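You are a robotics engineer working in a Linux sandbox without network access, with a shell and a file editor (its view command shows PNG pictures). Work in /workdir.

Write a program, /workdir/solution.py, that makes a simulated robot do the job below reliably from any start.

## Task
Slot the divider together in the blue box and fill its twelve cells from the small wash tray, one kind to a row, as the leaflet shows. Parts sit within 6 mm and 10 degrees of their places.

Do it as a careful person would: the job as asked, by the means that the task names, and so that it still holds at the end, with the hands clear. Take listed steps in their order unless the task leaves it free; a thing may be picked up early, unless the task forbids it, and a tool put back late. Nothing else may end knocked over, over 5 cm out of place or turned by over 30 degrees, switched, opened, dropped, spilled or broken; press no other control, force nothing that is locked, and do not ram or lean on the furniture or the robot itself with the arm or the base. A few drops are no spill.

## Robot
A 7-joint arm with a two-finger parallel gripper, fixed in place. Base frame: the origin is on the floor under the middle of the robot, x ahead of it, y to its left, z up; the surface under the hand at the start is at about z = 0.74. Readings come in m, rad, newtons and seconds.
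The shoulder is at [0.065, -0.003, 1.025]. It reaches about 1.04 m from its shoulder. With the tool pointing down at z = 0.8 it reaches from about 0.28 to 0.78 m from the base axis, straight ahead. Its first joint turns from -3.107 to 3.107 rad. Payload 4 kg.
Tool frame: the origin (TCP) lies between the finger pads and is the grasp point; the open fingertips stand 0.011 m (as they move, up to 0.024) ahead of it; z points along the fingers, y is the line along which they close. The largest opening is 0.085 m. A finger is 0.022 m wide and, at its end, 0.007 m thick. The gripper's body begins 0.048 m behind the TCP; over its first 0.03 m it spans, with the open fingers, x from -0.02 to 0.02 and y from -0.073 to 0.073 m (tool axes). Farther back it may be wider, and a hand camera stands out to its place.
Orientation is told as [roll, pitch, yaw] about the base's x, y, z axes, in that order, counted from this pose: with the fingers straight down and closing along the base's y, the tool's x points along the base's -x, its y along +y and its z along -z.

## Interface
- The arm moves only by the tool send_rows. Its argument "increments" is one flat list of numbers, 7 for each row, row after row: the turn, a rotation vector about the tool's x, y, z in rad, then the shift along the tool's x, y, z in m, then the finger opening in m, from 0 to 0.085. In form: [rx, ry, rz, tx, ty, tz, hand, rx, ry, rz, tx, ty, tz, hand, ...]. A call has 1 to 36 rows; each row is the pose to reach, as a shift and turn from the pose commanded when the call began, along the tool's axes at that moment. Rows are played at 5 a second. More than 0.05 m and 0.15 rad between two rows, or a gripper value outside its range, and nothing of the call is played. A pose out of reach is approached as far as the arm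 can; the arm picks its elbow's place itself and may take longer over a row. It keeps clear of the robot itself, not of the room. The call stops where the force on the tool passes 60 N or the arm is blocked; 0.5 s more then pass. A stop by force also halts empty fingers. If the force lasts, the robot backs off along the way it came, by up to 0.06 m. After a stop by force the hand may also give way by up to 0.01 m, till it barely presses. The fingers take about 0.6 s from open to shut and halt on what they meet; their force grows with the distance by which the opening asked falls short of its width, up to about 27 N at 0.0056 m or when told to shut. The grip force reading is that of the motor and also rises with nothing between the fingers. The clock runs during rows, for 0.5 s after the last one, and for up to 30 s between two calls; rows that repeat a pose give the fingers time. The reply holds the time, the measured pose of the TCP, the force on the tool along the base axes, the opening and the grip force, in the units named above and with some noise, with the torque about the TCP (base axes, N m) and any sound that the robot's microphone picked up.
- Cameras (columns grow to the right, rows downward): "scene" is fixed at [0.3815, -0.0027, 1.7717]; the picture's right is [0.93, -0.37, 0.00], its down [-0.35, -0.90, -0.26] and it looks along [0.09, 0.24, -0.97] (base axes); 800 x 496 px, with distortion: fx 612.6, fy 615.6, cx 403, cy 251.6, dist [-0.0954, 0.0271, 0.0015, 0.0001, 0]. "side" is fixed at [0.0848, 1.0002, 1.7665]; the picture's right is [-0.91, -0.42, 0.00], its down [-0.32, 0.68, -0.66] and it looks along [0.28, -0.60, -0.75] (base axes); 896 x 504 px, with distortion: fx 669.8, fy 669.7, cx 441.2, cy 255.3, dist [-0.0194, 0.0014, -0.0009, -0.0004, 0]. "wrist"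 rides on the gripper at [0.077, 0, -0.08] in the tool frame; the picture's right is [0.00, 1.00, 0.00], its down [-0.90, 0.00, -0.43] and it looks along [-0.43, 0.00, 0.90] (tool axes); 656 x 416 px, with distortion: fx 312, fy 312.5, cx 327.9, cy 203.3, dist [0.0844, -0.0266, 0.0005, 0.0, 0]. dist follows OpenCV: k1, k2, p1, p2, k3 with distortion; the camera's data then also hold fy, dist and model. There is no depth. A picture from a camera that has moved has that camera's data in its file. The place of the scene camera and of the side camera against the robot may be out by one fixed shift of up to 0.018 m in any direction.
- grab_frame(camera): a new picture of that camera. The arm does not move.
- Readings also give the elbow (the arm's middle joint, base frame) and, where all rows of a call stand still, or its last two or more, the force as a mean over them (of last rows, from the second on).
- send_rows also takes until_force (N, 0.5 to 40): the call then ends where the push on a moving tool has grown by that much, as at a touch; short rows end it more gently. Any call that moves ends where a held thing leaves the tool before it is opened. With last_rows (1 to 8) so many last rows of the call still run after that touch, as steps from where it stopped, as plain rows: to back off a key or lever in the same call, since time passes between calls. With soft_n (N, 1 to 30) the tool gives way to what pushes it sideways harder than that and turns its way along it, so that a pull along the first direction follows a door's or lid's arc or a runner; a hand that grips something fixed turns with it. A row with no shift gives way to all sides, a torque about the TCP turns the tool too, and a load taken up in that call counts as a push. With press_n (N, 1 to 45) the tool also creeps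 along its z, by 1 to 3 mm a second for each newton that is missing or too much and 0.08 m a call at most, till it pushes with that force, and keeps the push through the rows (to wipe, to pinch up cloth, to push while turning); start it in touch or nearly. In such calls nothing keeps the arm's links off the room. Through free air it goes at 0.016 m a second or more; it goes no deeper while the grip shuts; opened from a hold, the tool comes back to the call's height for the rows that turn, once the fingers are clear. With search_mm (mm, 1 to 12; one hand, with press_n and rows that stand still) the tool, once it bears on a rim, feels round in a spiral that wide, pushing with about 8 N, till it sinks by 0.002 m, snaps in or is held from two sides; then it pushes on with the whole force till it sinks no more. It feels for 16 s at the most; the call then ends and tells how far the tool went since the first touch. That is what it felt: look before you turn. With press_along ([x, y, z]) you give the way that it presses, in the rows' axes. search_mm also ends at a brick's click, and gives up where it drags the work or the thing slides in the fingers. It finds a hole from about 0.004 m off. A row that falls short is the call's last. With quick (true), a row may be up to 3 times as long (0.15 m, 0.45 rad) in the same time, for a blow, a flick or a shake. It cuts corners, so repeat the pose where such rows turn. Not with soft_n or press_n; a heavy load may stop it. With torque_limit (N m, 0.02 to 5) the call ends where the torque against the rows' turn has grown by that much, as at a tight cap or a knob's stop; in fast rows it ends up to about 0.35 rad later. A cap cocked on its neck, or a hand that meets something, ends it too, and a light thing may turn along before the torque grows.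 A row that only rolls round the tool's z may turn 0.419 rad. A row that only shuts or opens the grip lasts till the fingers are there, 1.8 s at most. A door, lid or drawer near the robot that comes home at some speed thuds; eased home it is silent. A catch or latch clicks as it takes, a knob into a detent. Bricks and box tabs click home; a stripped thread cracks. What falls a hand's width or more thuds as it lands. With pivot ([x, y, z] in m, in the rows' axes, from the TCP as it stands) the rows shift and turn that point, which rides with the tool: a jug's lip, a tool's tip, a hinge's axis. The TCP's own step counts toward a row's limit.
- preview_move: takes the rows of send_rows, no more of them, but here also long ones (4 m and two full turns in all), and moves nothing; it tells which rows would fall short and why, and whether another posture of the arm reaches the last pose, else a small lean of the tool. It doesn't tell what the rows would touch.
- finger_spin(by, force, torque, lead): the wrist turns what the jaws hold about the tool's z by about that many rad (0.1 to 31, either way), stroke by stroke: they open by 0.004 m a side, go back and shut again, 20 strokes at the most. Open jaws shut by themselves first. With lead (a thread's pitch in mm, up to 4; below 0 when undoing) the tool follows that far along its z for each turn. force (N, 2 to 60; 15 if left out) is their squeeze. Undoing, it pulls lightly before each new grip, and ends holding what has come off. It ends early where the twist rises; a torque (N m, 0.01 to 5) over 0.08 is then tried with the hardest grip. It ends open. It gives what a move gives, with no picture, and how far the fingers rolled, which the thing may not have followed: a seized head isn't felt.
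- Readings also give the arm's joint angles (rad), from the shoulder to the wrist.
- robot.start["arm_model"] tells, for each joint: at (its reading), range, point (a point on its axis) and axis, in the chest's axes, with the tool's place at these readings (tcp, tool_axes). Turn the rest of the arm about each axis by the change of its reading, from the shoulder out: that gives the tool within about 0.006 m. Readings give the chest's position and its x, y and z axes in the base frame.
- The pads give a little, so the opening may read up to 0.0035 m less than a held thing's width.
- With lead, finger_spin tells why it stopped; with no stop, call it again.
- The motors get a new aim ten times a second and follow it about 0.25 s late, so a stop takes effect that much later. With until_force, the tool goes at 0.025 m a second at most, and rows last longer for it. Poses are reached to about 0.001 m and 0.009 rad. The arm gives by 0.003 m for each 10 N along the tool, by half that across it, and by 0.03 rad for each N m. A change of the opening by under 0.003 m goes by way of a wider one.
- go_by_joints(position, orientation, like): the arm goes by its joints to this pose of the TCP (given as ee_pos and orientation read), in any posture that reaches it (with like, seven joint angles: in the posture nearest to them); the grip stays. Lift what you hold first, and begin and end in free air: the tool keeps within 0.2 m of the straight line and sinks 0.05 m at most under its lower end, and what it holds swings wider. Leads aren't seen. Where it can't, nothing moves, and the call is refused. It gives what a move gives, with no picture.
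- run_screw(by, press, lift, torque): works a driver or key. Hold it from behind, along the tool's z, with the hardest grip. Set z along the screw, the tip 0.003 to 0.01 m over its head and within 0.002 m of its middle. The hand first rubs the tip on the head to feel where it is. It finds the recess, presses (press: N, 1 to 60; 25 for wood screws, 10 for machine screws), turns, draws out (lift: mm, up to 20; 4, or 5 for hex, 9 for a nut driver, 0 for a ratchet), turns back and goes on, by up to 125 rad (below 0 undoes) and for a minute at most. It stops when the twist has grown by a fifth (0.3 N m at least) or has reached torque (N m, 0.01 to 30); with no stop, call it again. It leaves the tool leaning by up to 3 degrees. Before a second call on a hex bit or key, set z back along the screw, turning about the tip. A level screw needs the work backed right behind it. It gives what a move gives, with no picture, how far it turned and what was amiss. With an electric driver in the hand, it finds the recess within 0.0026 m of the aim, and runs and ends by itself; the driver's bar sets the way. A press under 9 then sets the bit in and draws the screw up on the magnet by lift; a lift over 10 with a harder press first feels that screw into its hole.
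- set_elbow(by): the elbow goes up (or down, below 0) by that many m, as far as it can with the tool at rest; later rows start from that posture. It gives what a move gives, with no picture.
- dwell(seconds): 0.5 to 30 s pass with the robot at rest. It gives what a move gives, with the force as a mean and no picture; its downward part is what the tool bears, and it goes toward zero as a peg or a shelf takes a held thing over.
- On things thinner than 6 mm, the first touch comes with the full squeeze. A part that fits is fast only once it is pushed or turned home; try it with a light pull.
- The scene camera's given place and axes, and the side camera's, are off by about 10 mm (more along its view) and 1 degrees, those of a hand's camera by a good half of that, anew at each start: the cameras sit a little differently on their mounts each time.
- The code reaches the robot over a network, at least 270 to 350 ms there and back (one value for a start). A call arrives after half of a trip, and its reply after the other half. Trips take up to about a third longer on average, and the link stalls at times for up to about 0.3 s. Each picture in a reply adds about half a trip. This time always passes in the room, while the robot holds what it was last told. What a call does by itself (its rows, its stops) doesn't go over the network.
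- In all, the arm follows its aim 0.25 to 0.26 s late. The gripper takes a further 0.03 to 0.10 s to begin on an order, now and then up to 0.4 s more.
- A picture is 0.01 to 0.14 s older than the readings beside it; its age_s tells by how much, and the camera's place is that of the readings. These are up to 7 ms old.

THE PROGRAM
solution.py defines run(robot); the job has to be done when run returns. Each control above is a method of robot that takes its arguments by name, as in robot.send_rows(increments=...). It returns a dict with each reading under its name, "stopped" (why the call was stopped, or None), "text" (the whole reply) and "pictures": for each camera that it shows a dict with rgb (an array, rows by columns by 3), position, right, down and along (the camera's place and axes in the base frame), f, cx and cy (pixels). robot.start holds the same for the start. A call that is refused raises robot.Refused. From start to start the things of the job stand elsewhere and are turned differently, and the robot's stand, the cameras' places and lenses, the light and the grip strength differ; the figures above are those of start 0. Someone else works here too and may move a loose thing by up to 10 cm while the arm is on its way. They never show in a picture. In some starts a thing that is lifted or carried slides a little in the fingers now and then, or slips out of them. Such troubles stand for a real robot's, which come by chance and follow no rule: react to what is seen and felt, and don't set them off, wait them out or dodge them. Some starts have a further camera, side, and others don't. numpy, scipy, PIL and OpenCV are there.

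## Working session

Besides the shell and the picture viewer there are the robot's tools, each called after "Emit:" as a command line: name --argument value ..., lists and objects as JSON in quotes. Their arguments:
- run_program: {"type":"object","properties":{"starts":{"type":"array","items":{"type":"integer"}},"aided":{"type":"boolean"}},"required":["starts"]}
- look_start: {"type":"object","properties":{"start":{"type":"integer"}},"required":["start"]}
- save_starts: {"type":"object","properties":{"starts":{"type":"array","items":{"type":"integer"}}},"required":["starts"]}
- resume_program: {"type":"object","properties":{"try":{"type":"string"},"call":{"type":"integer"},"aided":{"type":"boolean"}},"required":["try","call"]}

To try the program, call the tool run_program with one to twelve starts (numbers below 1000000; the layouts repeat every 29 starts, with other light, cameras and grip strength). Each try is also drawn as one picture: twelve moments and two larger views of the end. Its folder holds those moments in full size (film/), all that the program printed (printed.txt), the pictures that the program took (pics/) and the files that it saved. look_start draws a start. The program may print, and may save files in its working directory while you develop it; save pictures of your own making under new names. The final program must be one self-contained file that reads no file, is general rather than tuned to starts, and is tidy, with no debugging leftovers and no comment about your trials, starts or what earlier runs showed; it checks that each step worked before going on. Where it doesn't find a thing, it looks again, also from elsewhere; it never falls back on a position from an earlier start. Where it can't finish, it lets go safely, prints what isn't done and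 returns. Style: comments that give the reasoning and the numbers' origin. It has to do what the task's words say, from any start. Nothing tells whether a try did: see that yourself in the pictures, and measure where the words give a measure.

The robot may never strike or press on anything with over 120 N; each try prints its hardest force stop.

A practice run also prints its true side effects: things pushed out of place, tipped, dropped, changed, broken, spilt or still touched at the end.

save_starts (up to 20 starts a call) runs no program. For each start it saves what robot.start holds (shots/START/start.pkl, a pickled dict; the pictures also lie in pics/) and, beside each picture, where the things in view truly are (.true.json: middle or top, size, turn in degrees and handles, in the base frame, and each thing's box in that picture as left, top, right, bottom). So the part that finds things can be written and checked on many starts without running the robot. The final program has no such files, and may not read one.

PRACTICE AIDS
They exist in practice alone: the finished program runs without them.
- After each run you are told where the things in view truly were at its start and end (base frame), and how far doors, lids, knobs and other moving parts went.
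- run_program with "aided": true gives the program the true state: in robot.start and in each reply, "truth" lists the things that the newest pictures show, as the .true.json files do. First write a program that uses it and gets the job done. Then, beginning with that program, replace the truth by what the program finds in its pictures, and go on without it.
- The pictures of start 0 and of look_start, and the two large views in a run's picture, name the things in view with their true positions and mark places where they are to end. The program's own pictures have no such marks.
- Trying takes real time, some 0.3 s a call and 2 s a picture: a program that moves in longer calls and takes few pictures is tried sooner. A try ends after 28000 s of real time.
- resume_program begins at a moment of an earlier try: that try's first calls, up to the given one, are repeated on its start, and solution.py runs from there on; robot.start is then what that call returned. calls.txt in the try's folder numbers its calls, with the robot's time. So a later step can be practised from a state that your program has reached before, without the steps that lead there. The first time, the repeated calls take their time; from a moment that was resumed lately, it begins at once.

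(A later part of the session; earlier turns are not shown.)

Emit:
run_program --starts '[2011,2012,2013,2014,2015,2016,2017,2018,2019,2020,2021,2022]'

```text
start 2011: the program ran to its end; ended at 1248 s after 575 calls; force stops 0; side effects: none; picture: runs/037_start2011/film.png
truly, at the start (base frame, m): blue divider box middle [0.512, 0.429, 0.763], turned -45.0 degrees; long divider strip middle [0.401, 0.579, 0.771], turned -67.0 degrees; long divider strip middle [0.366, 0.565, 0.771], turned -67.0 degrees; short divider strip middle [0.331, 0.55, 0.771], turned -67.0 degrees; short divider strip middle [0.296, 0.535, 0.771], turned -67.0 degrees; short divider strip middle [0.26, 0.521, 0.771], turned -67.0 degrees; brass hose tail middle [0.697, 0.231, 0.776], turned 161.0 degrees; brass hose tail middle [0.884, 0.211, 0.77], turned 118.0 degrees; brass hose tail middle [0.404, 0.273, 0.77], turned 105.0 degrees; brass hose tail middle [0.758, 0.085, 0.77], turned -9.0 degrees; red capped nipple middle [0.809, 0.327, 0.769], turned -54.0 degrees; red capped nipple middle [0.898, 0.278, 0.769], turned -114.0 degrees; red capped nipple middle [0.455, 0.319, 0.769], turned 122.0 degrees; red capped nipple middle [0.774, 0.231, 0.775], turned 147.0 degrees; green collared coupling middle [0.593, 0.308, 0.768], turned 34.0 degrees; green collared coupling middle [0.593, 0.064, 0.768], turned -40.0 degrees
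truly, at the end (base frame, m): blue divider box middle [0.51, 0.429, 0.763], turned -46.0 degrees; long divider strip middle [0.525, 0.444, 0.765], turned 134.0 degrees; long divider strip middle [0.495, 0.414, 0.765], turned 134.0 degrees; short divider strip middle [0.54, 0.399, 0.765], turned -135.0 degrees; short divider strip middle [0.481, 0.46, 0.765], turned -136.0 degrees; short divider strip middle [0.51, 0.429, 0.765], turned -136.0 degrees; brass hose tail middle [0.524, 0.475, 0.776], turned -166.0 degrees; brass hose tail middle [0.585, 0.413, 0.776], turned -166.0 degrees; brass hose tail middle [0.554, 0.444, 0.776], turned 134.0 degrees; brass hose tail middle [0.498, 0.502, 0.776], turned 14.0 degrees; red capped nipple middle [0.526, 0.414, 0.775], turned 14.0 degrees; red capped nipple middle [0.465, 0.475, 0.775], turned -165.0 degrees; red capped nipple middle [0.495, 0.443, 0.775], turned 133.0 degrees; red capped nipple middle [0.553, 0.384, 0.775], turned 135.0 degrees; green collared coupling middle [0.524, 0.354, 0.774], turned 14.0 degrees; green collared coupling middle [0.495, 0.386, 0.774], turned 15.0 degrees
a green coupling slipped from the fingers; looking again
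a green coupling slipped from the fingers; looking again
The divider and all twelve fittings were seen in their places.

start 2012: the program ran to its end; ended at 795 s after 411 calls; force stops 0; side effects: none; picture: runs/037_start2012/film.png
truly, at the start (base frame, m): blue divider box middle [0.382, 0.438, 0.763], turned -43.0 degrees; long divider strip middle [0.177, 0.643, 0.771], turned -18.0 degrees; long divider strip middle [0.165, 0.607, 0.771], turned -18.0 degrees; short divider strip middle [0.153, 0.571, 0.771], turned -18.0 degrees; short divider strip middle [0.141, 0.535, 0.771], turned -18.0 degrees; short divider strip middle [0.129, 0.499, 0.771], turned -18.0 degrees; brass hose tail middle [0.185, 0.339, 0.77], turned 103.0 degrees; brass hose tail middle [0.331, 0.173, 0.77], turned 79.0 degrees; brass hose tail middle [0.369, 0.303, 0.77], turned -32.0 degrees; brass hose tail middle [0.258, 0.406, 0.77], turned -87.0 degrees; red capped nipple middle [0.297, 0.352, 0.769], turned 25.0 degrees; red capped nipple middle [0.552, 0.077, 0.769], turned -31.0 degrees; red capped nipple middle [0.667, 0.332, 0.769], turned 15.0 degrees; red capped nipple middle [0.579, 0.136, 0.769], turned -52.0 degrees; green collared coupling middle [0.679, 0.214, 0.768], turned -76.0 degrees; green collared coupling middle [0.318, 0.275, 0.768], turned 60.0 degrees
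truly, at the end (base frame, m): blue divider box middle [0.383, 0.436, 0.763], turned -44.0 degrees; long divider strip middle [0.397, 0.451, 0.765], turned -43.0 degrees; long divider strip middle [0.368, 0.421, 0.765], turned -44.0 degrees; short divider strip middle [0.352, 0.465, 0.765], turned -134.0 degrees; short divider strip middle [0.383, 0.437, 0.765], turned -134.0 degrees; short divider strip middle [0.413, 0.408, 0.765], turned -134.0 degrees; brass hose tail middle [0.427, 0.451, 0.776], turned 76.0 degrees; brass hose tail middle [0.397, 0.481, 0.776], turned 77.0 degrees; brass hose tail middle [0.367, 0.509, 0.776], turned -43.0 degrees; brass hose tail middle [0.457, 0.424, 0.776], turned -104.0 degrees; red capped nipple middle [0.398, 0.42, 0.775], turned 17.0 degrees; red capped nipple middle [0.365, 0.451, 0.775], turned -164.0 degrees; red capped nipple middle [0.428, 0.393, 0.775], turned -44.0 degrees; red capped nipple middle [0.337, 0.48, 0.775], turned -165.0 degrees; green collared coupling middle [0.309, 0.45, 0.774], turned -103.0 degrees; green collared coupling middle [0.369, 0.393, 0.774], turned 76.0 degrees
The divider and all twelve fittings were seen in their places.

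start 2013: the program ran to its end; ended at 868 s after 436 calls; force stops 0; side effects: none; picture: runs/037_start2013/film.png
truly, at the start (base frame, m): blue divider box middle [0.566, 0.414, 0.763], turned -40.0 degrees; long divider strip middle [0.369, 0.555, 0.771], turned -68.0 degrees; long divider strip middle [0.334, 0.541, 0.771], turned -68.0 degrees; short divider strip middle [0.298, 0.527, 0.771], turned -68.0 degrees; short divider strip middle [0.263, 0.513, 0.771], turned -68.0 degrees; short divider strip middle [0.228, 0.498, 0.771], turned -68.0 degrees; brass hose tail middle [0.438, 0.355, 0.77], turned 124.0 degrees; brass hose tail middle [0.758, 0.07, 0.77], turned -153.0 degrees; brass hose tail middle [0.607, 0.071, 0.77], turned -53.0 degrees; brass hose tail middle [0.573, 0.113, 0.77], turned 40.0 degrees; red capped nipple middle [0.784, 0.347, 0.769], turned 35.0 degrees; red capped nipple middle [0.832, 0.131, 0.769], turned -37.0 degrees; red capped nipple middle [0.528, 0.295, 0.769], turned -148.0 degrees; red capped nipple middle [0.869, 0.192, 0.769], turned -124.0 degrees; green collared coupling middle [0.697, 0.154, 0.774], turned -176.0 degrees; green collared coupling middle [0.697, 0.307, 0.774], turned 160.0 degrees
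truly, at the end (base frame, m): blue divider box middle [0.561, 0.415, 0.763], turned -41.0 degrees; long divider strip middle [0.574, 0.431, 0.765], turned 139.0 degrees; long divider strip middle [0.547, 0.399, 0.765], turned 139.0 degrees; short divider strip middle [0.592, 0.388, 0.765], turned -131.0 degrees; short divider strip middle [0.561, 0.415, 0.765], turned -131.0 degrees; short divider strip middle [0.529, 0.442, 0.765], turned -130.0 degrees; brass hose tail middle [0.573, 0.46, 0.776], turned 138.0 degrees; brass hose tail middle [0.539, 0.489, 0.776], turned 19.0 degrees; brass hose tail middle [0.636, 0.404, 0.776], turned -41.0 degrees; brass hose tail middle [0.604, 0.432, 0.776], turned 79.0 degrees; red capped nipple middle [0.608, 0.374, 0.775], turned 19.0 degrees; red capped nipple middle [0.514, 0.455, 0.775], turned -40.0 degrees; red capped nipple middle [0.578, 0.402, 0.775], turned -161.0 degrees; red capped nipple middle [0.544, 0.429, 0.775], turned 19.0 degrees; green collared coupling middle [0.55, 0.368, 0.774], turned -160.0 degrees; green collared coupling middle [0.582, 0.343, 0.774], turned 140.0 degrees
The divider and all twelve fittings were seen in their places.

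start 2014: the program ran to its end; ended at 845 s after 400 calls; force stops 0; side effects: none; picture: runs/037_start2014/film.png
truly, at the start (base frame, m): blue divider box middle [0.594, 0.431, 0.763], turned -46.0 degrees; long divider strip middle [0.408, 0.582, 0.771], turned -58.0 degrees; long divider strip middle [0.375, 0.562, 0.771], turned -58.0 degrees; short divider strip middle [0.343, 0.542, 0.771], turned -58.0 degrees; short divider strip middle [0.311, 0.522, 0.771], turned -58.0 degrees; short divider strip middle [0.279, 0.502, 0.771], turned -58.0 degrees; brass hose tail middle [0.542, 0.323, 0.77], turned 132.0 degrees; brass hose tail middle [0.507, 0.361, 0.77], turned -38.0 degrees; brass hose tail middle [0.694, 0.153, 0.776], turned 169.0 degrees; brass hose tail middle [0.426, 0.364, 0.77], turned -82.0 degrees; red capped nipple middle [0.798, 0.121, 0.769], turned -34.0 degrees; red capped nipple middle [0.906, 0.343, 0.769], turned 1.0 degrees; red capped nipple middle [0.529, 0.252, 0.769], turned -10.0 degrees; red capped nipple middle [0.735, 0.068, 0.769], turned 79.0 degrees; green collared coupling middle [0.482, 0.291, 0.768], turned -12.0 degrees; green collared coupling middle [0.637, 0.098, 0.768], turned -91.0 degrees
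truly, at the end (base frame, m): blue divider box middle [0.593, 0.431, 0.763], turned -46.0 degrees; long divider strip middle [0.609, 0.445, 0.765], turned 134.0 degrees; long divider strip middle [0.578, 0.416, 0.765], turned 134.0 degrees; short divider strip middle [0.622, 0.4, 0.765], turned -136.0 degrees; short divider strip middle [0.594, 0.43, 0.765], turned -136.0 degrees; short divider strip middle [0.564, 0.462, 0.765], turned -136.0 degrees; brass hose tail middle [0.667, 0.415, 0.776], turned 134.0 degrees; brass hose tail middle [0.609, 0.474, 0.776], turned -46.0 degrees; brass hose tail middle [0.579, 0.505, 0.776], turned -106.0 degrees; brass hose tail middle [0.638, 0.445, 0.776], turned -106.0 degrees; red capped nipple middle [0.609, 0.414, 0.775], turned -46.0 degrees; red capped nipple middle [0.637, 0.386, 0.775], turned 75.0 degrees; red capped nipple middle [0.578, 0.445, 0.775], turned 14.0 degrees; red capped nipple middle [0.548, 0.477, 0.775], turned -107.0 degrees; green collared coupling middle [0.548, 0.418, 0.774], turned 15.0 degrees; green collared coupling middle [0.519, 0.448, 0.774], turned -47.0 degrees
The divider and all twelve fittings were seen in their places.

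start 2015: the program ran to its end; ended at 957 s after 472 calls; force stops 0; side effects: none; picture: runs/037_start2015/film.png
truly, at the start (base frame, m): blue divider box middle [0.548, 0.353, 0.763], turned -41.0 degrees; long divider strip middle [0.369, 0.509, 0.771], turned -47.0 degrees; long divider strip middle [0.341, 0.483, 0.771], turned -47.0 degrees; short divider strip middle [0.313, 0.457, 0.771], turned -47.0 degrees; short divider strip middle [0.285, 0.432, 0.771], turned -47.0 degrees; short divider strip middle [0.257, 0.406, 0.771], turned -47.0 degrees; brass hose tail middle [0.407, 0.293, 0.77], turned -93.0 degrees; brass hose tail middle [0.525, 0.155, 0.77], turned 94.0 degrees; brass hose tail middle [0.908, 0.137, 0.77], turned 23.0 degrees; brass hose tail middle [0.437, 0.178, 0.77], turned 113.0 degrees; red capped nipple middle [0.734, -0.008, 0.769], turned 90.0 degrees; red capped nipple middle [0.508, 0.233, 0.769], turned 95.0 degrees; red capped nipple middle [0.659, 0.198, 0.775], turned 146.0 degrees; red capped nipple middle [0.469, 0.12, 0.769], turned 40.0 degrees; green collared coupling middle [0.598, 0.233, 0.768], turned -42.0 degrees; green collared coupling middle [0.553, 0.047, 0.768], turned -100.0 degrees
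truly, at the end (base frame, m): blue divider box middle [0.545, 0.352, 0.763], turned -41.0 degrees; long divider strip middle [0.558, 0.368, 0.765], turned 139.0 degrees; long divider strip middle [0.531, 0.337, 0.765], turned 139.0 degrees; short divider strip middle [0.576, 0.325, 0.765], turned -131.0 degrees; short divider strip middle [0.545, 0.353, 0.765], turned -131.0 degrees; short divider strip middle [0.513, 0.38, 0.765], turned -131.0 degrees; brass hose tail middle [0.557, 0.398, 0.776], turned -101.0 degrees; brass hose tail middle [0.589, 0.371, 0.776], turned 138.0 degrees; brass hose tail middle [0.526, 0.426, 0.776], turned 18.0 degrees; brass hose tail middle [0.62, 0.343, 0.776], turned 138.0 degrees; red capped nipple middle [0.5, 0.392, 0.775], turned 78.0 degrees; red capped nipple middle [0.56, 0.337, 0.775], turned 77.0 degrees; red capped nipple middle [0.592, 0.312, 0.775], turned 139.0 degrees; red capped nipple middle [0.528, 0.366, 0.775], turned 78.0 degrees; green collared coupling middle [0.534, 0.309, 0.774], turned 20.0 degrees; green collared coupling middle [0.501, 0.335, 0.774], turned -42.0 degrees
the fingers missed a green coupling; looking again
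The divider and all twelve fittings were seen in their places.

start 2016: the program ran to its end; ended at 1093 s after 534 calls; force stops 0; side effects: none; picture: runs/037_start2016/film.png
truly, at the start (base frame, m): blue divider box middle [0.454, 0.352, 0.763], turned 30.0 degrees; long divider strip middle [0.301, 0.501, 0.771], turned -48.0 degrees; long divider strip middle [0.273, 0.475, 0.771], turned -48.0 degrees; short divider strip middle [0.245, 0.45, 0.771], turned -48.0 degrees; short divider strip middle [0.217, 0.424, 0.771], turned -48.0 degrees; short divider strip middle [0.189, 0.398, 0.771], turned -48.0 degrees; brass hose tail middle [0.356, 0.196, 0.77], turned -156.0 degrees; brass hose tail middle [0.608, -0.05, 0.77], turned -80.0 degrees; brass hose tail middle [0.665, 0.122, 0.776], turned 141.0 degrees; brass hose tail middle [0.433, 0.117, 0.77], turned -95.0 degrees; red capped nipple middle [0.843, 0.155, 0.769], turned 36.0 degrees; red capped nipple middle [0.506, 0.201, 0.769], turned -136.0 degrees; red capped nipple middle [0.341, 0.268, 0.769], turned -40.0 degrees; red capped nipple middle [0.74, 0.064, 0.769], turned 167.0 degrees; green collared coupling middle [0.627, 0.083, 0.774], turned -176.0 degrees; green collared coupling middle [0.495, 0.053, 0.768], turned -101.0 degrees
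truly, at the end (base frame, m): blue divider box middle [0.452, 0.352, 0.763], turned 30.0 degrees; long divider strip middle [0.441, 0.37, 0.765], turned -150.0 degrees; long divider strip middle [0.463, 0.334, 0.765], turned -150.0 degrees; short divider strip middle [0.452, 0.352, 0.765], turned -60.0 degrees; short divider strip middle [0.415, 0.331, 0.765], turned -60.0 degrees; short divider strip middle [0.488, 0.373, 0.765], turned -60.0 degrees; brass hose tail middle [0.412, 0.377, 0.776], turned -90.0 degrees; brass hose tail middle [0.374, 0.357, 0.776], turned 150.0 degrees; brass hose tail middle [0.486, 0.42, 0.776], turned 150.0 degrees; brass hose tail middle [0.449, 0.399, 0.776], turned -90.0 degrees; red capped nipple middle [0.505, 0.385, 0.775], turned -150.0 degrees; red capped nipple middle [0.47, 0.361, 0.775], turned -90.0 degrees; red capped nipple middle [0.433, 0.34, 0.775], turned -30.0 degrees; red capped nipple middle [0.394, 0.321, 0.775], turned 30.0 degrees; green collared coupling middle [0.492, 0.326, 0.774], turned -150.0 degrees; green collared coupling middle [0.421, 0.286, 0.774], turned -30.0 degrees
a short strip is missing; looking again
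a hose tail slipped from the fingers; looking again
a red nipple slipped from the fingers; looking again
The divider and all twelve fittings were seen in their places.

start 2017: the program ran to its end; ended at 842 s after 431 calls; force stops 0; side effects: none; picture: runs/037_start2017/film.png
truly, at the start (base frame, m): blue divider box middle [0.488, 0.473, 0.763], turned 138.0 degrees; long divider strip middle [0.368, 0.627, 0.771], turned -63.0 degrees; long divider strip middle [0.335, 0.609, 0.771], turned -63.0 degrees; short divider strip middle [0.301, 0.592, 0.771], turned -63.0 degrees; short divider strip middle [0.267, 0.574, 0.771], turned -63.0 degrees; short divider strip middle [0.233, 0.557, 0.771], turned -63.0 degrees; brass hose tail middle [0.819, 0.234, 0.77], turned 73.0 degrees; brass hose tail middle [0.512, 0.307, 0.77], turned -16.0 degrees; brass hose tail middle [0.7, 0.228, 0.776], turned 141.0 degrees; brass hose tail middle [0.347, 0.431, 0.77], turned 112.0 degrees; red capped nipple middle [0.877, 0.306, 0.769], turned -72.0 degrees; red capped nipple middle [0.75, 0.164, 0.769], turned -151.0 degrees; red capped nipple middle [0.549, 0.347, 0.769], turned 53.0 degrees; red capped nipple middle [0.73, 0.101, 0.769], turned -48.0 degrees; green collared coupling middle [0.525, 0.136, 0.768], turned -26.0 degrees; green collared coupling middle [0.662, 0.062, 0.768], turned -96.0 degrees
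truly, at the end (base frame, m): blue divider box middle [0.486, 0.471, 0.763], turned 138.0 degrees; long divider strip middle [0.5, 0.486, 0.765], turned -42.0 degrees; long divider strip middle [0.472, 0.455, 0.765], turned -42.0 degrees; short divider strip middle [0.455, 0.499, 0.765], turned -133.0 degrees; short divider strip middle [0.517, 0.442, 0.765], turned -133.0 degrees; short divider strip middle [0.486, 0.471, 0.765], turned -132.0 degrees; brass hose tail middle [0.561, 0.459, 0.776], turned 78.0 degrees; brass hose tail middle [0.5, 0.514, 0.776], turned 19.0 degrees; brass hose tail middle [0.468, 0.544, 0.776], turned -163.0 degrees; brass hose tail middle [0.531, 0.488, 0.776], turned 78.0 degrees; red capped nipple middle [0.502, 0.456, 0.775], turned 18.0 degrees; red capped nipple middle [0.53, 0.43, 0.775], turned 16.0 degrees; red capped nipple middle [0.47, 0.483, 0.775], turned 77.0 degrees; red capped nipple middle [0.442, 0.512, 0.775], turned -44.0 degrees; green collared coupling middle [0.474, 0.427, 0.774], turned 17.0 degrees; green collared coupling middle [0.413, 0.482, 0.774], turned -103.0 degrees
The divider and all twelve fittings were seen in their places.

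start 2018: the program ran to its end; ended at 890 s after 460 calls; force stops 0; side effects: none; picture: runs/037_start2018/film.png
truly, at the start (base frame, m): blue divider box middle [0.539, 0.425, 0.763], turned -45.0 degrees; long divider strip middle [0.391, 0.543, 0.771], turned -63.0 degrees; long divider strip middle [0.357, 0.526, 0.771], turned -63.0 degrees; short divider strip middle [0.324, 0.509, 0.771], turned -63.0 degrees; short divider strip middle [0.29, 0.492, 0.771], turned -63.0 degrees; short divider strip middle [0.256, 0.474, 0.771], turned -63.0 degrees; brass hose tail middle [0.865, 0.264, 0.77], turned 180.0 degrees; brass hose tail middle [0.746, 0.089, 0.77], turned 97.0 degrees; brass hose tail middle [0.487, 0.266, 0.77], turned 139.0 degrees; brass hose tail middle [0.583, 0.192, 0.776], turned 164.0 degrees; red capped nipple middle [0.628, 0.055, 0.769], turned 109.0 degrees; red capped nipple middle [0.572, 0.285, 0.769], turned 28.0 degrees; red capped nipple middle [0.659, 0.269, 0.775], turned 146.0 degrees; red capped nipple middle [0.794, 0.331, 0.769], turned -39.0 degrees; green collared coupling middle [0.7, 0.004, 0.768], turned -106.0 degrees; green collared coupling middle [0.541, 0.133, 0.768], turned -65.0 degrees
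truly, at the end (base frame, m): blue divider box middle [0.537, 0.424, 0.763], turned -44.0 degrees; long divider strip middle [0.551, 0.439, 0.765], turned 136.0 degrees; long divider strip middle [0.522, 0.409, 0.765], turned 136.0 degrees; short divider strip middle [0.567, 0.395, 0.765], turned -134.0 degrees; short divider strip middle [0.537, 0.424, 0.765], turned -134.0 degrees; short divider strip middle [0.506, 0.454, 0.765], turned -134.0 degrees; brass hose tail middle [0.612, 0.409, 0.776], turned 136.0 degrees; brass hose tail middle [0.522, 0.498, 0.776], turned 135.0 degrees; brass hose tail middle [0.58, 0.438, 0.776], turned 136.0 degrees; brass hose tail middle [0.551, 0.468, 0.776], turned -163.0 degrees; red capped nipple middle [0.521, 0.438, 0.775], turned 136.0 degrees; red capped nipple middle [0.551, 0.409, 0.775], turned -44.0 degrees; red capped nipple middle [0.582, 0.379, 0.775], turned 136.0 degrees; red capped nipple middle [0.491, 0.469, 0.775], turned 16.0 degrees; green collared coupling middle [0.552, 0.351, 0.774], turned 76.0 degrees; green collared coupling middle [0.493, 0.409, 0.774], turned -43.0 degrees
The divider and all twelve fittings were seen in their places.

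start 2019: the program ran to its end; ended at 829 s after 407 calls; force stops 0; side effects: none; picture: runs/037_start2019/film.png
truly, at the start (base frame, m): blue divider box middle [0.53, 0.274, 0.763], turned -147.0 degrees; long divider strip middle [0.364, 0.481, 0.771], turned -48.0 degrees; long divider strip middle [0.336, 0.456, 0.771], turned -48.0 degrees; short divider strip middle [0.308, 0.43, 0.771], turned -48.0 degrees; short divider strip middle [0.28, 0.405, 0.771], turned -48.0 degrees; short divider strip middle [0.252, 0.379, 0.771], turned -48.0 degrees; brass hose tail middle [0.754, -0.009, 0.77], turned -162.0 degrees; brass hose tail middle [0.351, 0.265, 0.77], turned 87.0 degrees; brass hose tail middle [0.7, 0.086, 0.776], turned 141.0 degrees; brass hose tail middle [0.342, 0.178, 0.77], turned -165.0 degrees; red capped nipple middle [0.405, 0.144, 0.769], turned -38.0 degrees; red capped nipple middle [0.7, 0.163, 0.775], turned 150.0 degrees; red capped nipple middle [0.77, 0.072, 0.769], turned 13.0 degrees; red capped nipple middle [0.465, 0.102, 0.769], turned 52.0 degrees; green collared coupling middle [0.895, 0.173, 0.768], turned 125.0 degrees; green collared coupling middle [0.8, 0.213, 0.768], turned -101.0 degrees
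truly, at the end (base frame, m): blue divider box middle [0.53, 0.275, 0.763], turned -147.0 degrees; long divider strip middle [0.541, 0.258, 0.765], turned -147.0 degrees; long divider strip middle [0.518, 0.293, 0.765], turned -147.0 degrees; short divider strip middle [0.565, 0.299, 0.765], turned 123.0 degrees; short divider strip middle [0.53, 0.276, 0.765], turned 123.0 degrees; short divider strip middle [0.495, 0.252, 0.765], turned 123.0 degrees; brass hose tail middle [0.571, 0.25, 0.776], turned 152.0 degrees; brass hose tail middle [0.536, 0.227, 0.776], turned 93.0 degrees; brass hose tail middle [0.605, 0.273, 0.776], turned 153.0 degrees; brass hose tail middle [0.501, 0.205, 0.776], turned -147.0 degrees; red capped nipple middle [0.547, 0.285, 0.775], turned -28.0 degrees; red capped nipple middle [0.476, 0.24, 0.775], turned 154.0 degrees; red capped nipple middle [0.583, 0.31, 0.775], turned 33.0 degrees; red capped nipple middle [0.512, 0.263, 0.775], turned 93.0 degrees; green collared coupling middle [0.491, 0.298, 0.774], turned 93.0 degrees; green collared coupling middle [0.561, 0.345, 0.774], turned -148.0 degrees
The divider and all twelve fittings were seen in their places.

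start 2020: the program ran to its end; ended at 840 s after 426 calls; force stops 0; side effects: none; picture: runs/037_start2020/film.png
truly, at the start (base frame, m): blue divider box middle [0.598, 0.396, 0.763], turned -43.0 degrees; long divider strip middle [0.439, 0.608, 0.771], turned -35.0 degrees; long divider strip middle [0.417, 0.577, 0.771], turned -35.0 degrees; short divider strip middle [0.395, 0.546, 0.771], turned -35.0 degrees; short divider strip middle [0.374, 0.515, 0.771], turned -35.0 degrees; short divider strip middle [0.352, 0.483, 0.771], turned -35.0 degrees; brass hose tail middle [0.507, 0.186, 0.77], turned -59.0 degrees; brass hose tail middle [0.656, 0.195, 0.776], turned 157.0 degrees; brass hose tail middle [0.576, 0.219, 0.77], turned 131.0 degrees; brass hose tail middle [0.506, 0.27, 0.77], turned 62.0 degrees; red capped nipple middle [0.649, 0.024, 0.769], turned -1.0 degrees; red capped nipple middle [0.91, 0.327, 0.769], turned 65.0 degrees; red capped nipple middle [0.722, 0.343, 0.769], turned -169.0 degrees; red capped nipple middle [0.863, 0.103, 0.769], turned 92.0 degrees; green collared coupling middle [0.732, 0.012, 0.768], turned -55.0 degrees; green collared coupling middle [0.733, 0.272, 0.774], turned 160.0 degrees
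truly, at the end (base frame, m): blue divider box middle [0.599, 0.395, 0.763], turned -43.0 degrees; long divider strip middle [0.613, 0.411, 0.765], turned -43.0 degrees; long divider strip middle [0.584, 0.38, 0.765], turned 137.0 degrees; short divider strip middle [0.63, 0.366, 0.765], turned -133.0 degrees; short divider strip middle [0.598, 0.396, 0.765], turned -133.0 degrees; short divider strip middle [0.568, 0.424, 0.765], turned -133.0 degrees; brass hose tail middle [0.611, 0.44, 0.776], turned -39.0 degrees; brass hose tail middle [0.581, 0.468, 0.776], turned -163.0 degrees; brass hose tail middle [0.672, 0.383, 0.776], turned 137.0 degrees; brass hose tail middle [0.642, 0.412, 0.776], turned 78.0 degrees; red capped nipple middle [0.583, 0.41, 0.775], turned 17.0 degrees; red capped nipple middle [0.646, 0.354, 0.775], turned 76.0 degrees; red capped nipple middle [0.613, 0.381, 0.775], turned -163.0 degrees; red capped nipple middle [0.554, 0.439, 0.775], turned 77.0 degrees; green collared coupling middle [0.524, 0.407, 0.774], turned -44.0 degrees; green collared coupling middle [0.615, 0.321, 0.774], turned 136.0 degrees
The divider and all twelve fittings were seen in their places.

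start 2021: the program ran to its end; ended at 931 s after 444 calls; force stops 0; side effects: none; picture: runs/037_start2021/film.png
truly, at the start (base frame, m): blue divider box middle [0.534, 0.386, 0.763], turned -50.0 degrees; long divider strip middle [0.399, 0.562, 0.771], turned -31.0 degrees; long divider strip middle [0.38, 0.53, 0.771], turned -31.0 degrees; short divider strip middle [0.36, 0.497, 0.771], turned -31.0 degrees; short divider strip middle [0.341, 0.464, 0.771], turned -31.0 degrees; short divider strip middle [0.322, 0.432, 0.771], turned -31.0 degrees; brass hose tail middle [0.801, 0.305, 0.77], turned -134.0 degrees; brass hose tail middle [0.33, 0.304, 0.77], turned 66.0 degrees; brass hose tail middle [0.777, 0.097, 0.77], turned 101.0 degrees; brass hose tail middle [0.444, 0.319, 0.77], turned -173.0 degrees; red capped nipple middle [0.497, 0.123, 0.769], turned -58.0 degrees; red capped nipple middle [0.7, 0.233, 0.775], turned 150.0 degrees; red capped nipple middle [0.875, 0.227, 0.769], turned 102.0 degrees; red capped nipple middle [0.543, 0.075, 0.769], turned 108.0 degrees; green collared coupling middle [0.58, 0.041, 0.768], turned -42.0 degrees; green collared coupling middle [0.4, 0.228, 0.768], turned -144.0 degrees
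truly, at the end (base frame, m): blue divider box middle [0.534, 0.387, 0.763], turned -50.0 degrees; long divider strip middle [0.549, 0.4, 0.765], turned 130.0 degrees; long divider strip middle [0.517, 0.373, 0.765], turned -50.0 degrees; short divider strip middle [0.56, 0.355, 0.765], turned 40.0 degrees; short divider strip middle [0.506, 0.418, 0.765], turned 40.0 degrees; short divider strip middle [0.534, 0.386, 0.765], turned 40.0 degrees; brass hose tail middle [0.525, 0.462, 0.776], turned -110.0 degrees; brass hose tail middle [0.579, 0.397, 0.776], turned 9.0 degrees; brass hose tail middle [0.606, 0.368, 0.776], turned -110.0 degrees; brass hose tail middle [0.551, 0.43, 0.776], turned -170.0 degrees; red capped nipple middle [0.546, 0.371, 0.775], turned -51.0 degrees; red capped nipple middle [0.573, 0.339, 0.775], turned 129.0 degrees; red capped nipple middle [0.493, 0.435, 0.775], turned 130.0 degrees; red capped nipple middle [0.519, 0.403, 0.775], turned -169.0 degrees; green collared coupling middle [0.461, 0.407, 0.774], turned -49.0 degrees; green collared coupling middle [0.516, 0.343, 0.774], turned -110.0 degrees
the fingers missed a red nipple; looking again
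The divider and all twelve fittings were seen in their places.

start 2022: the program did not end by itself; ended at 244 s after 122 calls; force stops 0; side effects: none; picture: runs/037_start2022/film.png
truly, at the start (base frame, m): blue divider box middle [0.432, 0.483, 0.763], turned 150.0 degrees; long divider strip middle [0.326, 0.649, 0.771], turned -68.0 degrees; long divider strip middle [0.291, 0.635, 0.771], turned -68.0 degrees; short divider strip middle [0.256, 0.621, 0.771], turned -68.0 degrees; short divider strip middle [0.22, 0.607, 0.771], turned -68.0 degrees; short divider strip middle [0.185, 0.593, 0.771], turned -68.0 degrees; brass hose tail middle [0.359, 0.348, 0.77], turned 38.0 degrees; brass hose tail middle [0.317, 0.388, 0.77], turned -51.0 degrees; brass hose tail middle [0.665, 0.263, 0.776], turned 141.0 degrees; brass hose tail middle [0.686, 0.2, 0.77], turned 137.0 degrees; red capped nipple middle [0.424, 0.24, 0.769], turned 44.0 degrees; red capped nipple middle [0.828, 0.318, 0.769], turned -173.0 degrees; red capped nipple middle [0.481, 0.208, 0.769], turned -46.0 degrees; red capped nipple middle [0.778, 0.386, 0.769], turned 162.0 degrees; green collared coupling middle [0.745, 0.173, 0.768], turned -135.0 degrees; green collared coupling middle [0.627, 0.378, 0.774], turned 160.0 degrees
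truly, at the end (base frame, m): blue divider box middle [0.432, 0.483, 0.763], turned 150.0 degrees; long divider strip middle [0.443, 0.5, 0.765], turned 150.0 degrees; long divider strip middle [0.422, 0.464, 0.765], turned 150.0 degrees; short divider strip middle [0.256, 0.621, 0.771], turned -68.0 degrees; short divider strip middle [0.22, 0.607, 0.771], turned -68.0 degrees; short divider strip middle [0.185, 0.593, 0.771], turned -68.0 degrees; brass hose tail middle [0.359, 0.348, 0.77], turned 38.0 degrees; brass hose tail middle [0.317, 0.388, 0.77], turned -51.0 degrees; brass hose tail middle [0.665, 0.263, 0.776], turned 141.0 degrees; brass hose tail middle [0.686, 0.2, 0.77], turned 137.0 degrees; red capped nipple middle [0.424, 0.24, 0.769], turned 44.0 degrees; red capped nipple middle [0.828, 0.318, 0.769], turned -173.0 degrees; red capped nipple middle [0.481, 0.208, 0.769], turned -46.0 degrees; red capped nipple middle [0.778, 0.386, 0.769], turned 162.0 degrees; green collared coupling middle [0.745, 0.173, 0.768], turned -135.0 degrees; green collared coupling middle [0.627, 0.378, 0.774], turned 160.0 degrees
a short strip is not where it was; looking again
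```

```bash
cd /workdir; ls -la runs/037_start2022/ | head -20; cat runs/037_start2022/printed.txt; tail -32 runs/037_start2022/calls.txt | cut -c1-160; ls -la --time-style=full-iso runs/037_start2022/pics | tail -8; ls -ld --time-style=full-iso runs/037_*; free -m; nproc
```

```text
total 1780
drwxr-xr-x   4 agent agent    4096 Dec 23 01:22 .
drwxr-xr-x 126 agent agent    4096 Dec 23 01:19 ..
-rw-r--r--   1 agent agent    2570 Jan  1  1970 calls.txt
drwxr-xr-x   2 agent agent    4096 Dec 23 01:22 film
-rw-r--r--   1 agent agent 1688060 Jan  1  1970 film.png
drwxr-xr-x   2 agent agent    4096 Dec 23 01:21 pics
-rw-r--r--   1 agent agent      49 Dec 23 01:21 printed.txt
-rw-r--r--   1 agent agent  104844 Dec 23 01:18 solution.py
a short strip is not where it was; looking again
91 188.2 s send_rows
92 193.7 s send_rows
93 194.0 s grab_frame
94 197.8 s send_rows
95 198.2 s grab_frame
96 200.7 s send_rows
97 201.0 s grab_frame
98 203.8 s send_rows
99 204.2 s grab_frame
100 208.1 s send_rows
101 210.2 s set_elbow
102 210.6 s grab_frame
103 213.4 s send_rows
104 213.7 s grab_frame
105 216.1 s send_rows
106 216.5 s grab_frame
107 218.7 s send_rows
108 219.0 s grab_frame
109 221.8 s send_rows
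110 222.1 s grab_frame
111 223.7 s send_rows
112 224.1 s grab_frame
113 228.3 s send_rows
114 228.7 s grab_frame
115 232.3 s send_rows
116 232.6 s grab_frame
117 236.3 s send_rows
118 236.6 s grab_frame
119 239.9 s send_rows
120 240.2 s grab_frame
121 243.6 s send_rows
122 244.0 s grab_frame
-rw-r--r-- 1 agent agent    276 1970-01-01 00:00:00.000000000 +0000 143_wrist.json
-rw-r--r-- 1 agent agent 364668 1970-01-01 00:00:00.000000000 +0000 143_wrist.png
-rw-r--r-- 1 agent agent    274 1970-01-01 00:00:00.000000000 +0000 145_wrist.json
-rw-r--r-- 1 agent agent 370644 1970-01-01 00:00:00.000000000 +0000 145_wrist.png
-rw-r--r-- 1 agent agent    275 1970-01-01 00:00:00.000000000 +0000 147_wrist.json
-rw-r--r-- 1 agent agent 374282 1970-01-01 00:00:00.000000000 +0000 147_wrist.png
-rw-r--r-- 1 agent agent    271 1970-01-01 00:00:00.000000000 +0000 150_wrist.json
-rw-r--r-- 1 agent agent 406970 1970-01-01 00:00:00.000000000 +0000 150_wrist.png
drwxr-xr-x 4 agent agent 4096 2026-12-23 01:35:08.305024319 +0000 runs/037_start2011
drwxr-xr-x 4 agent agent 4096 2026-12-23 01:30:01.861011394 +0000 runs/037_start2012
drwxr-xr-x 4 agent agent 4096 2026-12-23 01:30:15.797011981 +0000 runs/037_start2013
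drwxr-xr-x 4 agent agent 4096 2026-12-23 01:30:01.133011363 +0000 runs/037_start2014
drwxr-xr-x 4 agent agent 4096 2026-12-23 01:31:46.125015791 +0000 runs/037_start2015
drwxr-xr-x 4 agent agent 4096 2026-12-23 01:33:28.449020107 +0000 runs/037_start2016
drwxr-xr-x 4 agent agent 4096 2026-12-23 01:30:06.437011587 +0000 runs/037_start2017
drwxr-xr-x 4 agent agent 4096 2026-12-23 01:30:47.437013316 +0000 runs/037_start2018
drwxr-xr-x 4 agent agent 4096 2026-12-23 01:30:02.881011437 +0000 runs/037_start2019
drwxr-xr-x 4 agent agent 4096 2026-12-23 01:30:22.169012250 +0000 runs/037_start2020
drwxr-xr-x 4 agent agent 4096 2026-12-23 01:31:16.337014535 +0000 runs/037_start2021
drwxr-xr-x 4 agent agent 4096 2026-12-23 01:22:14.352991675 +0000 runs/037_start2022
               total        used        free      shared  buff/cache   available
Mem:            3984         344        3616          13         250        3640
Swap:              0           0           0
2
```

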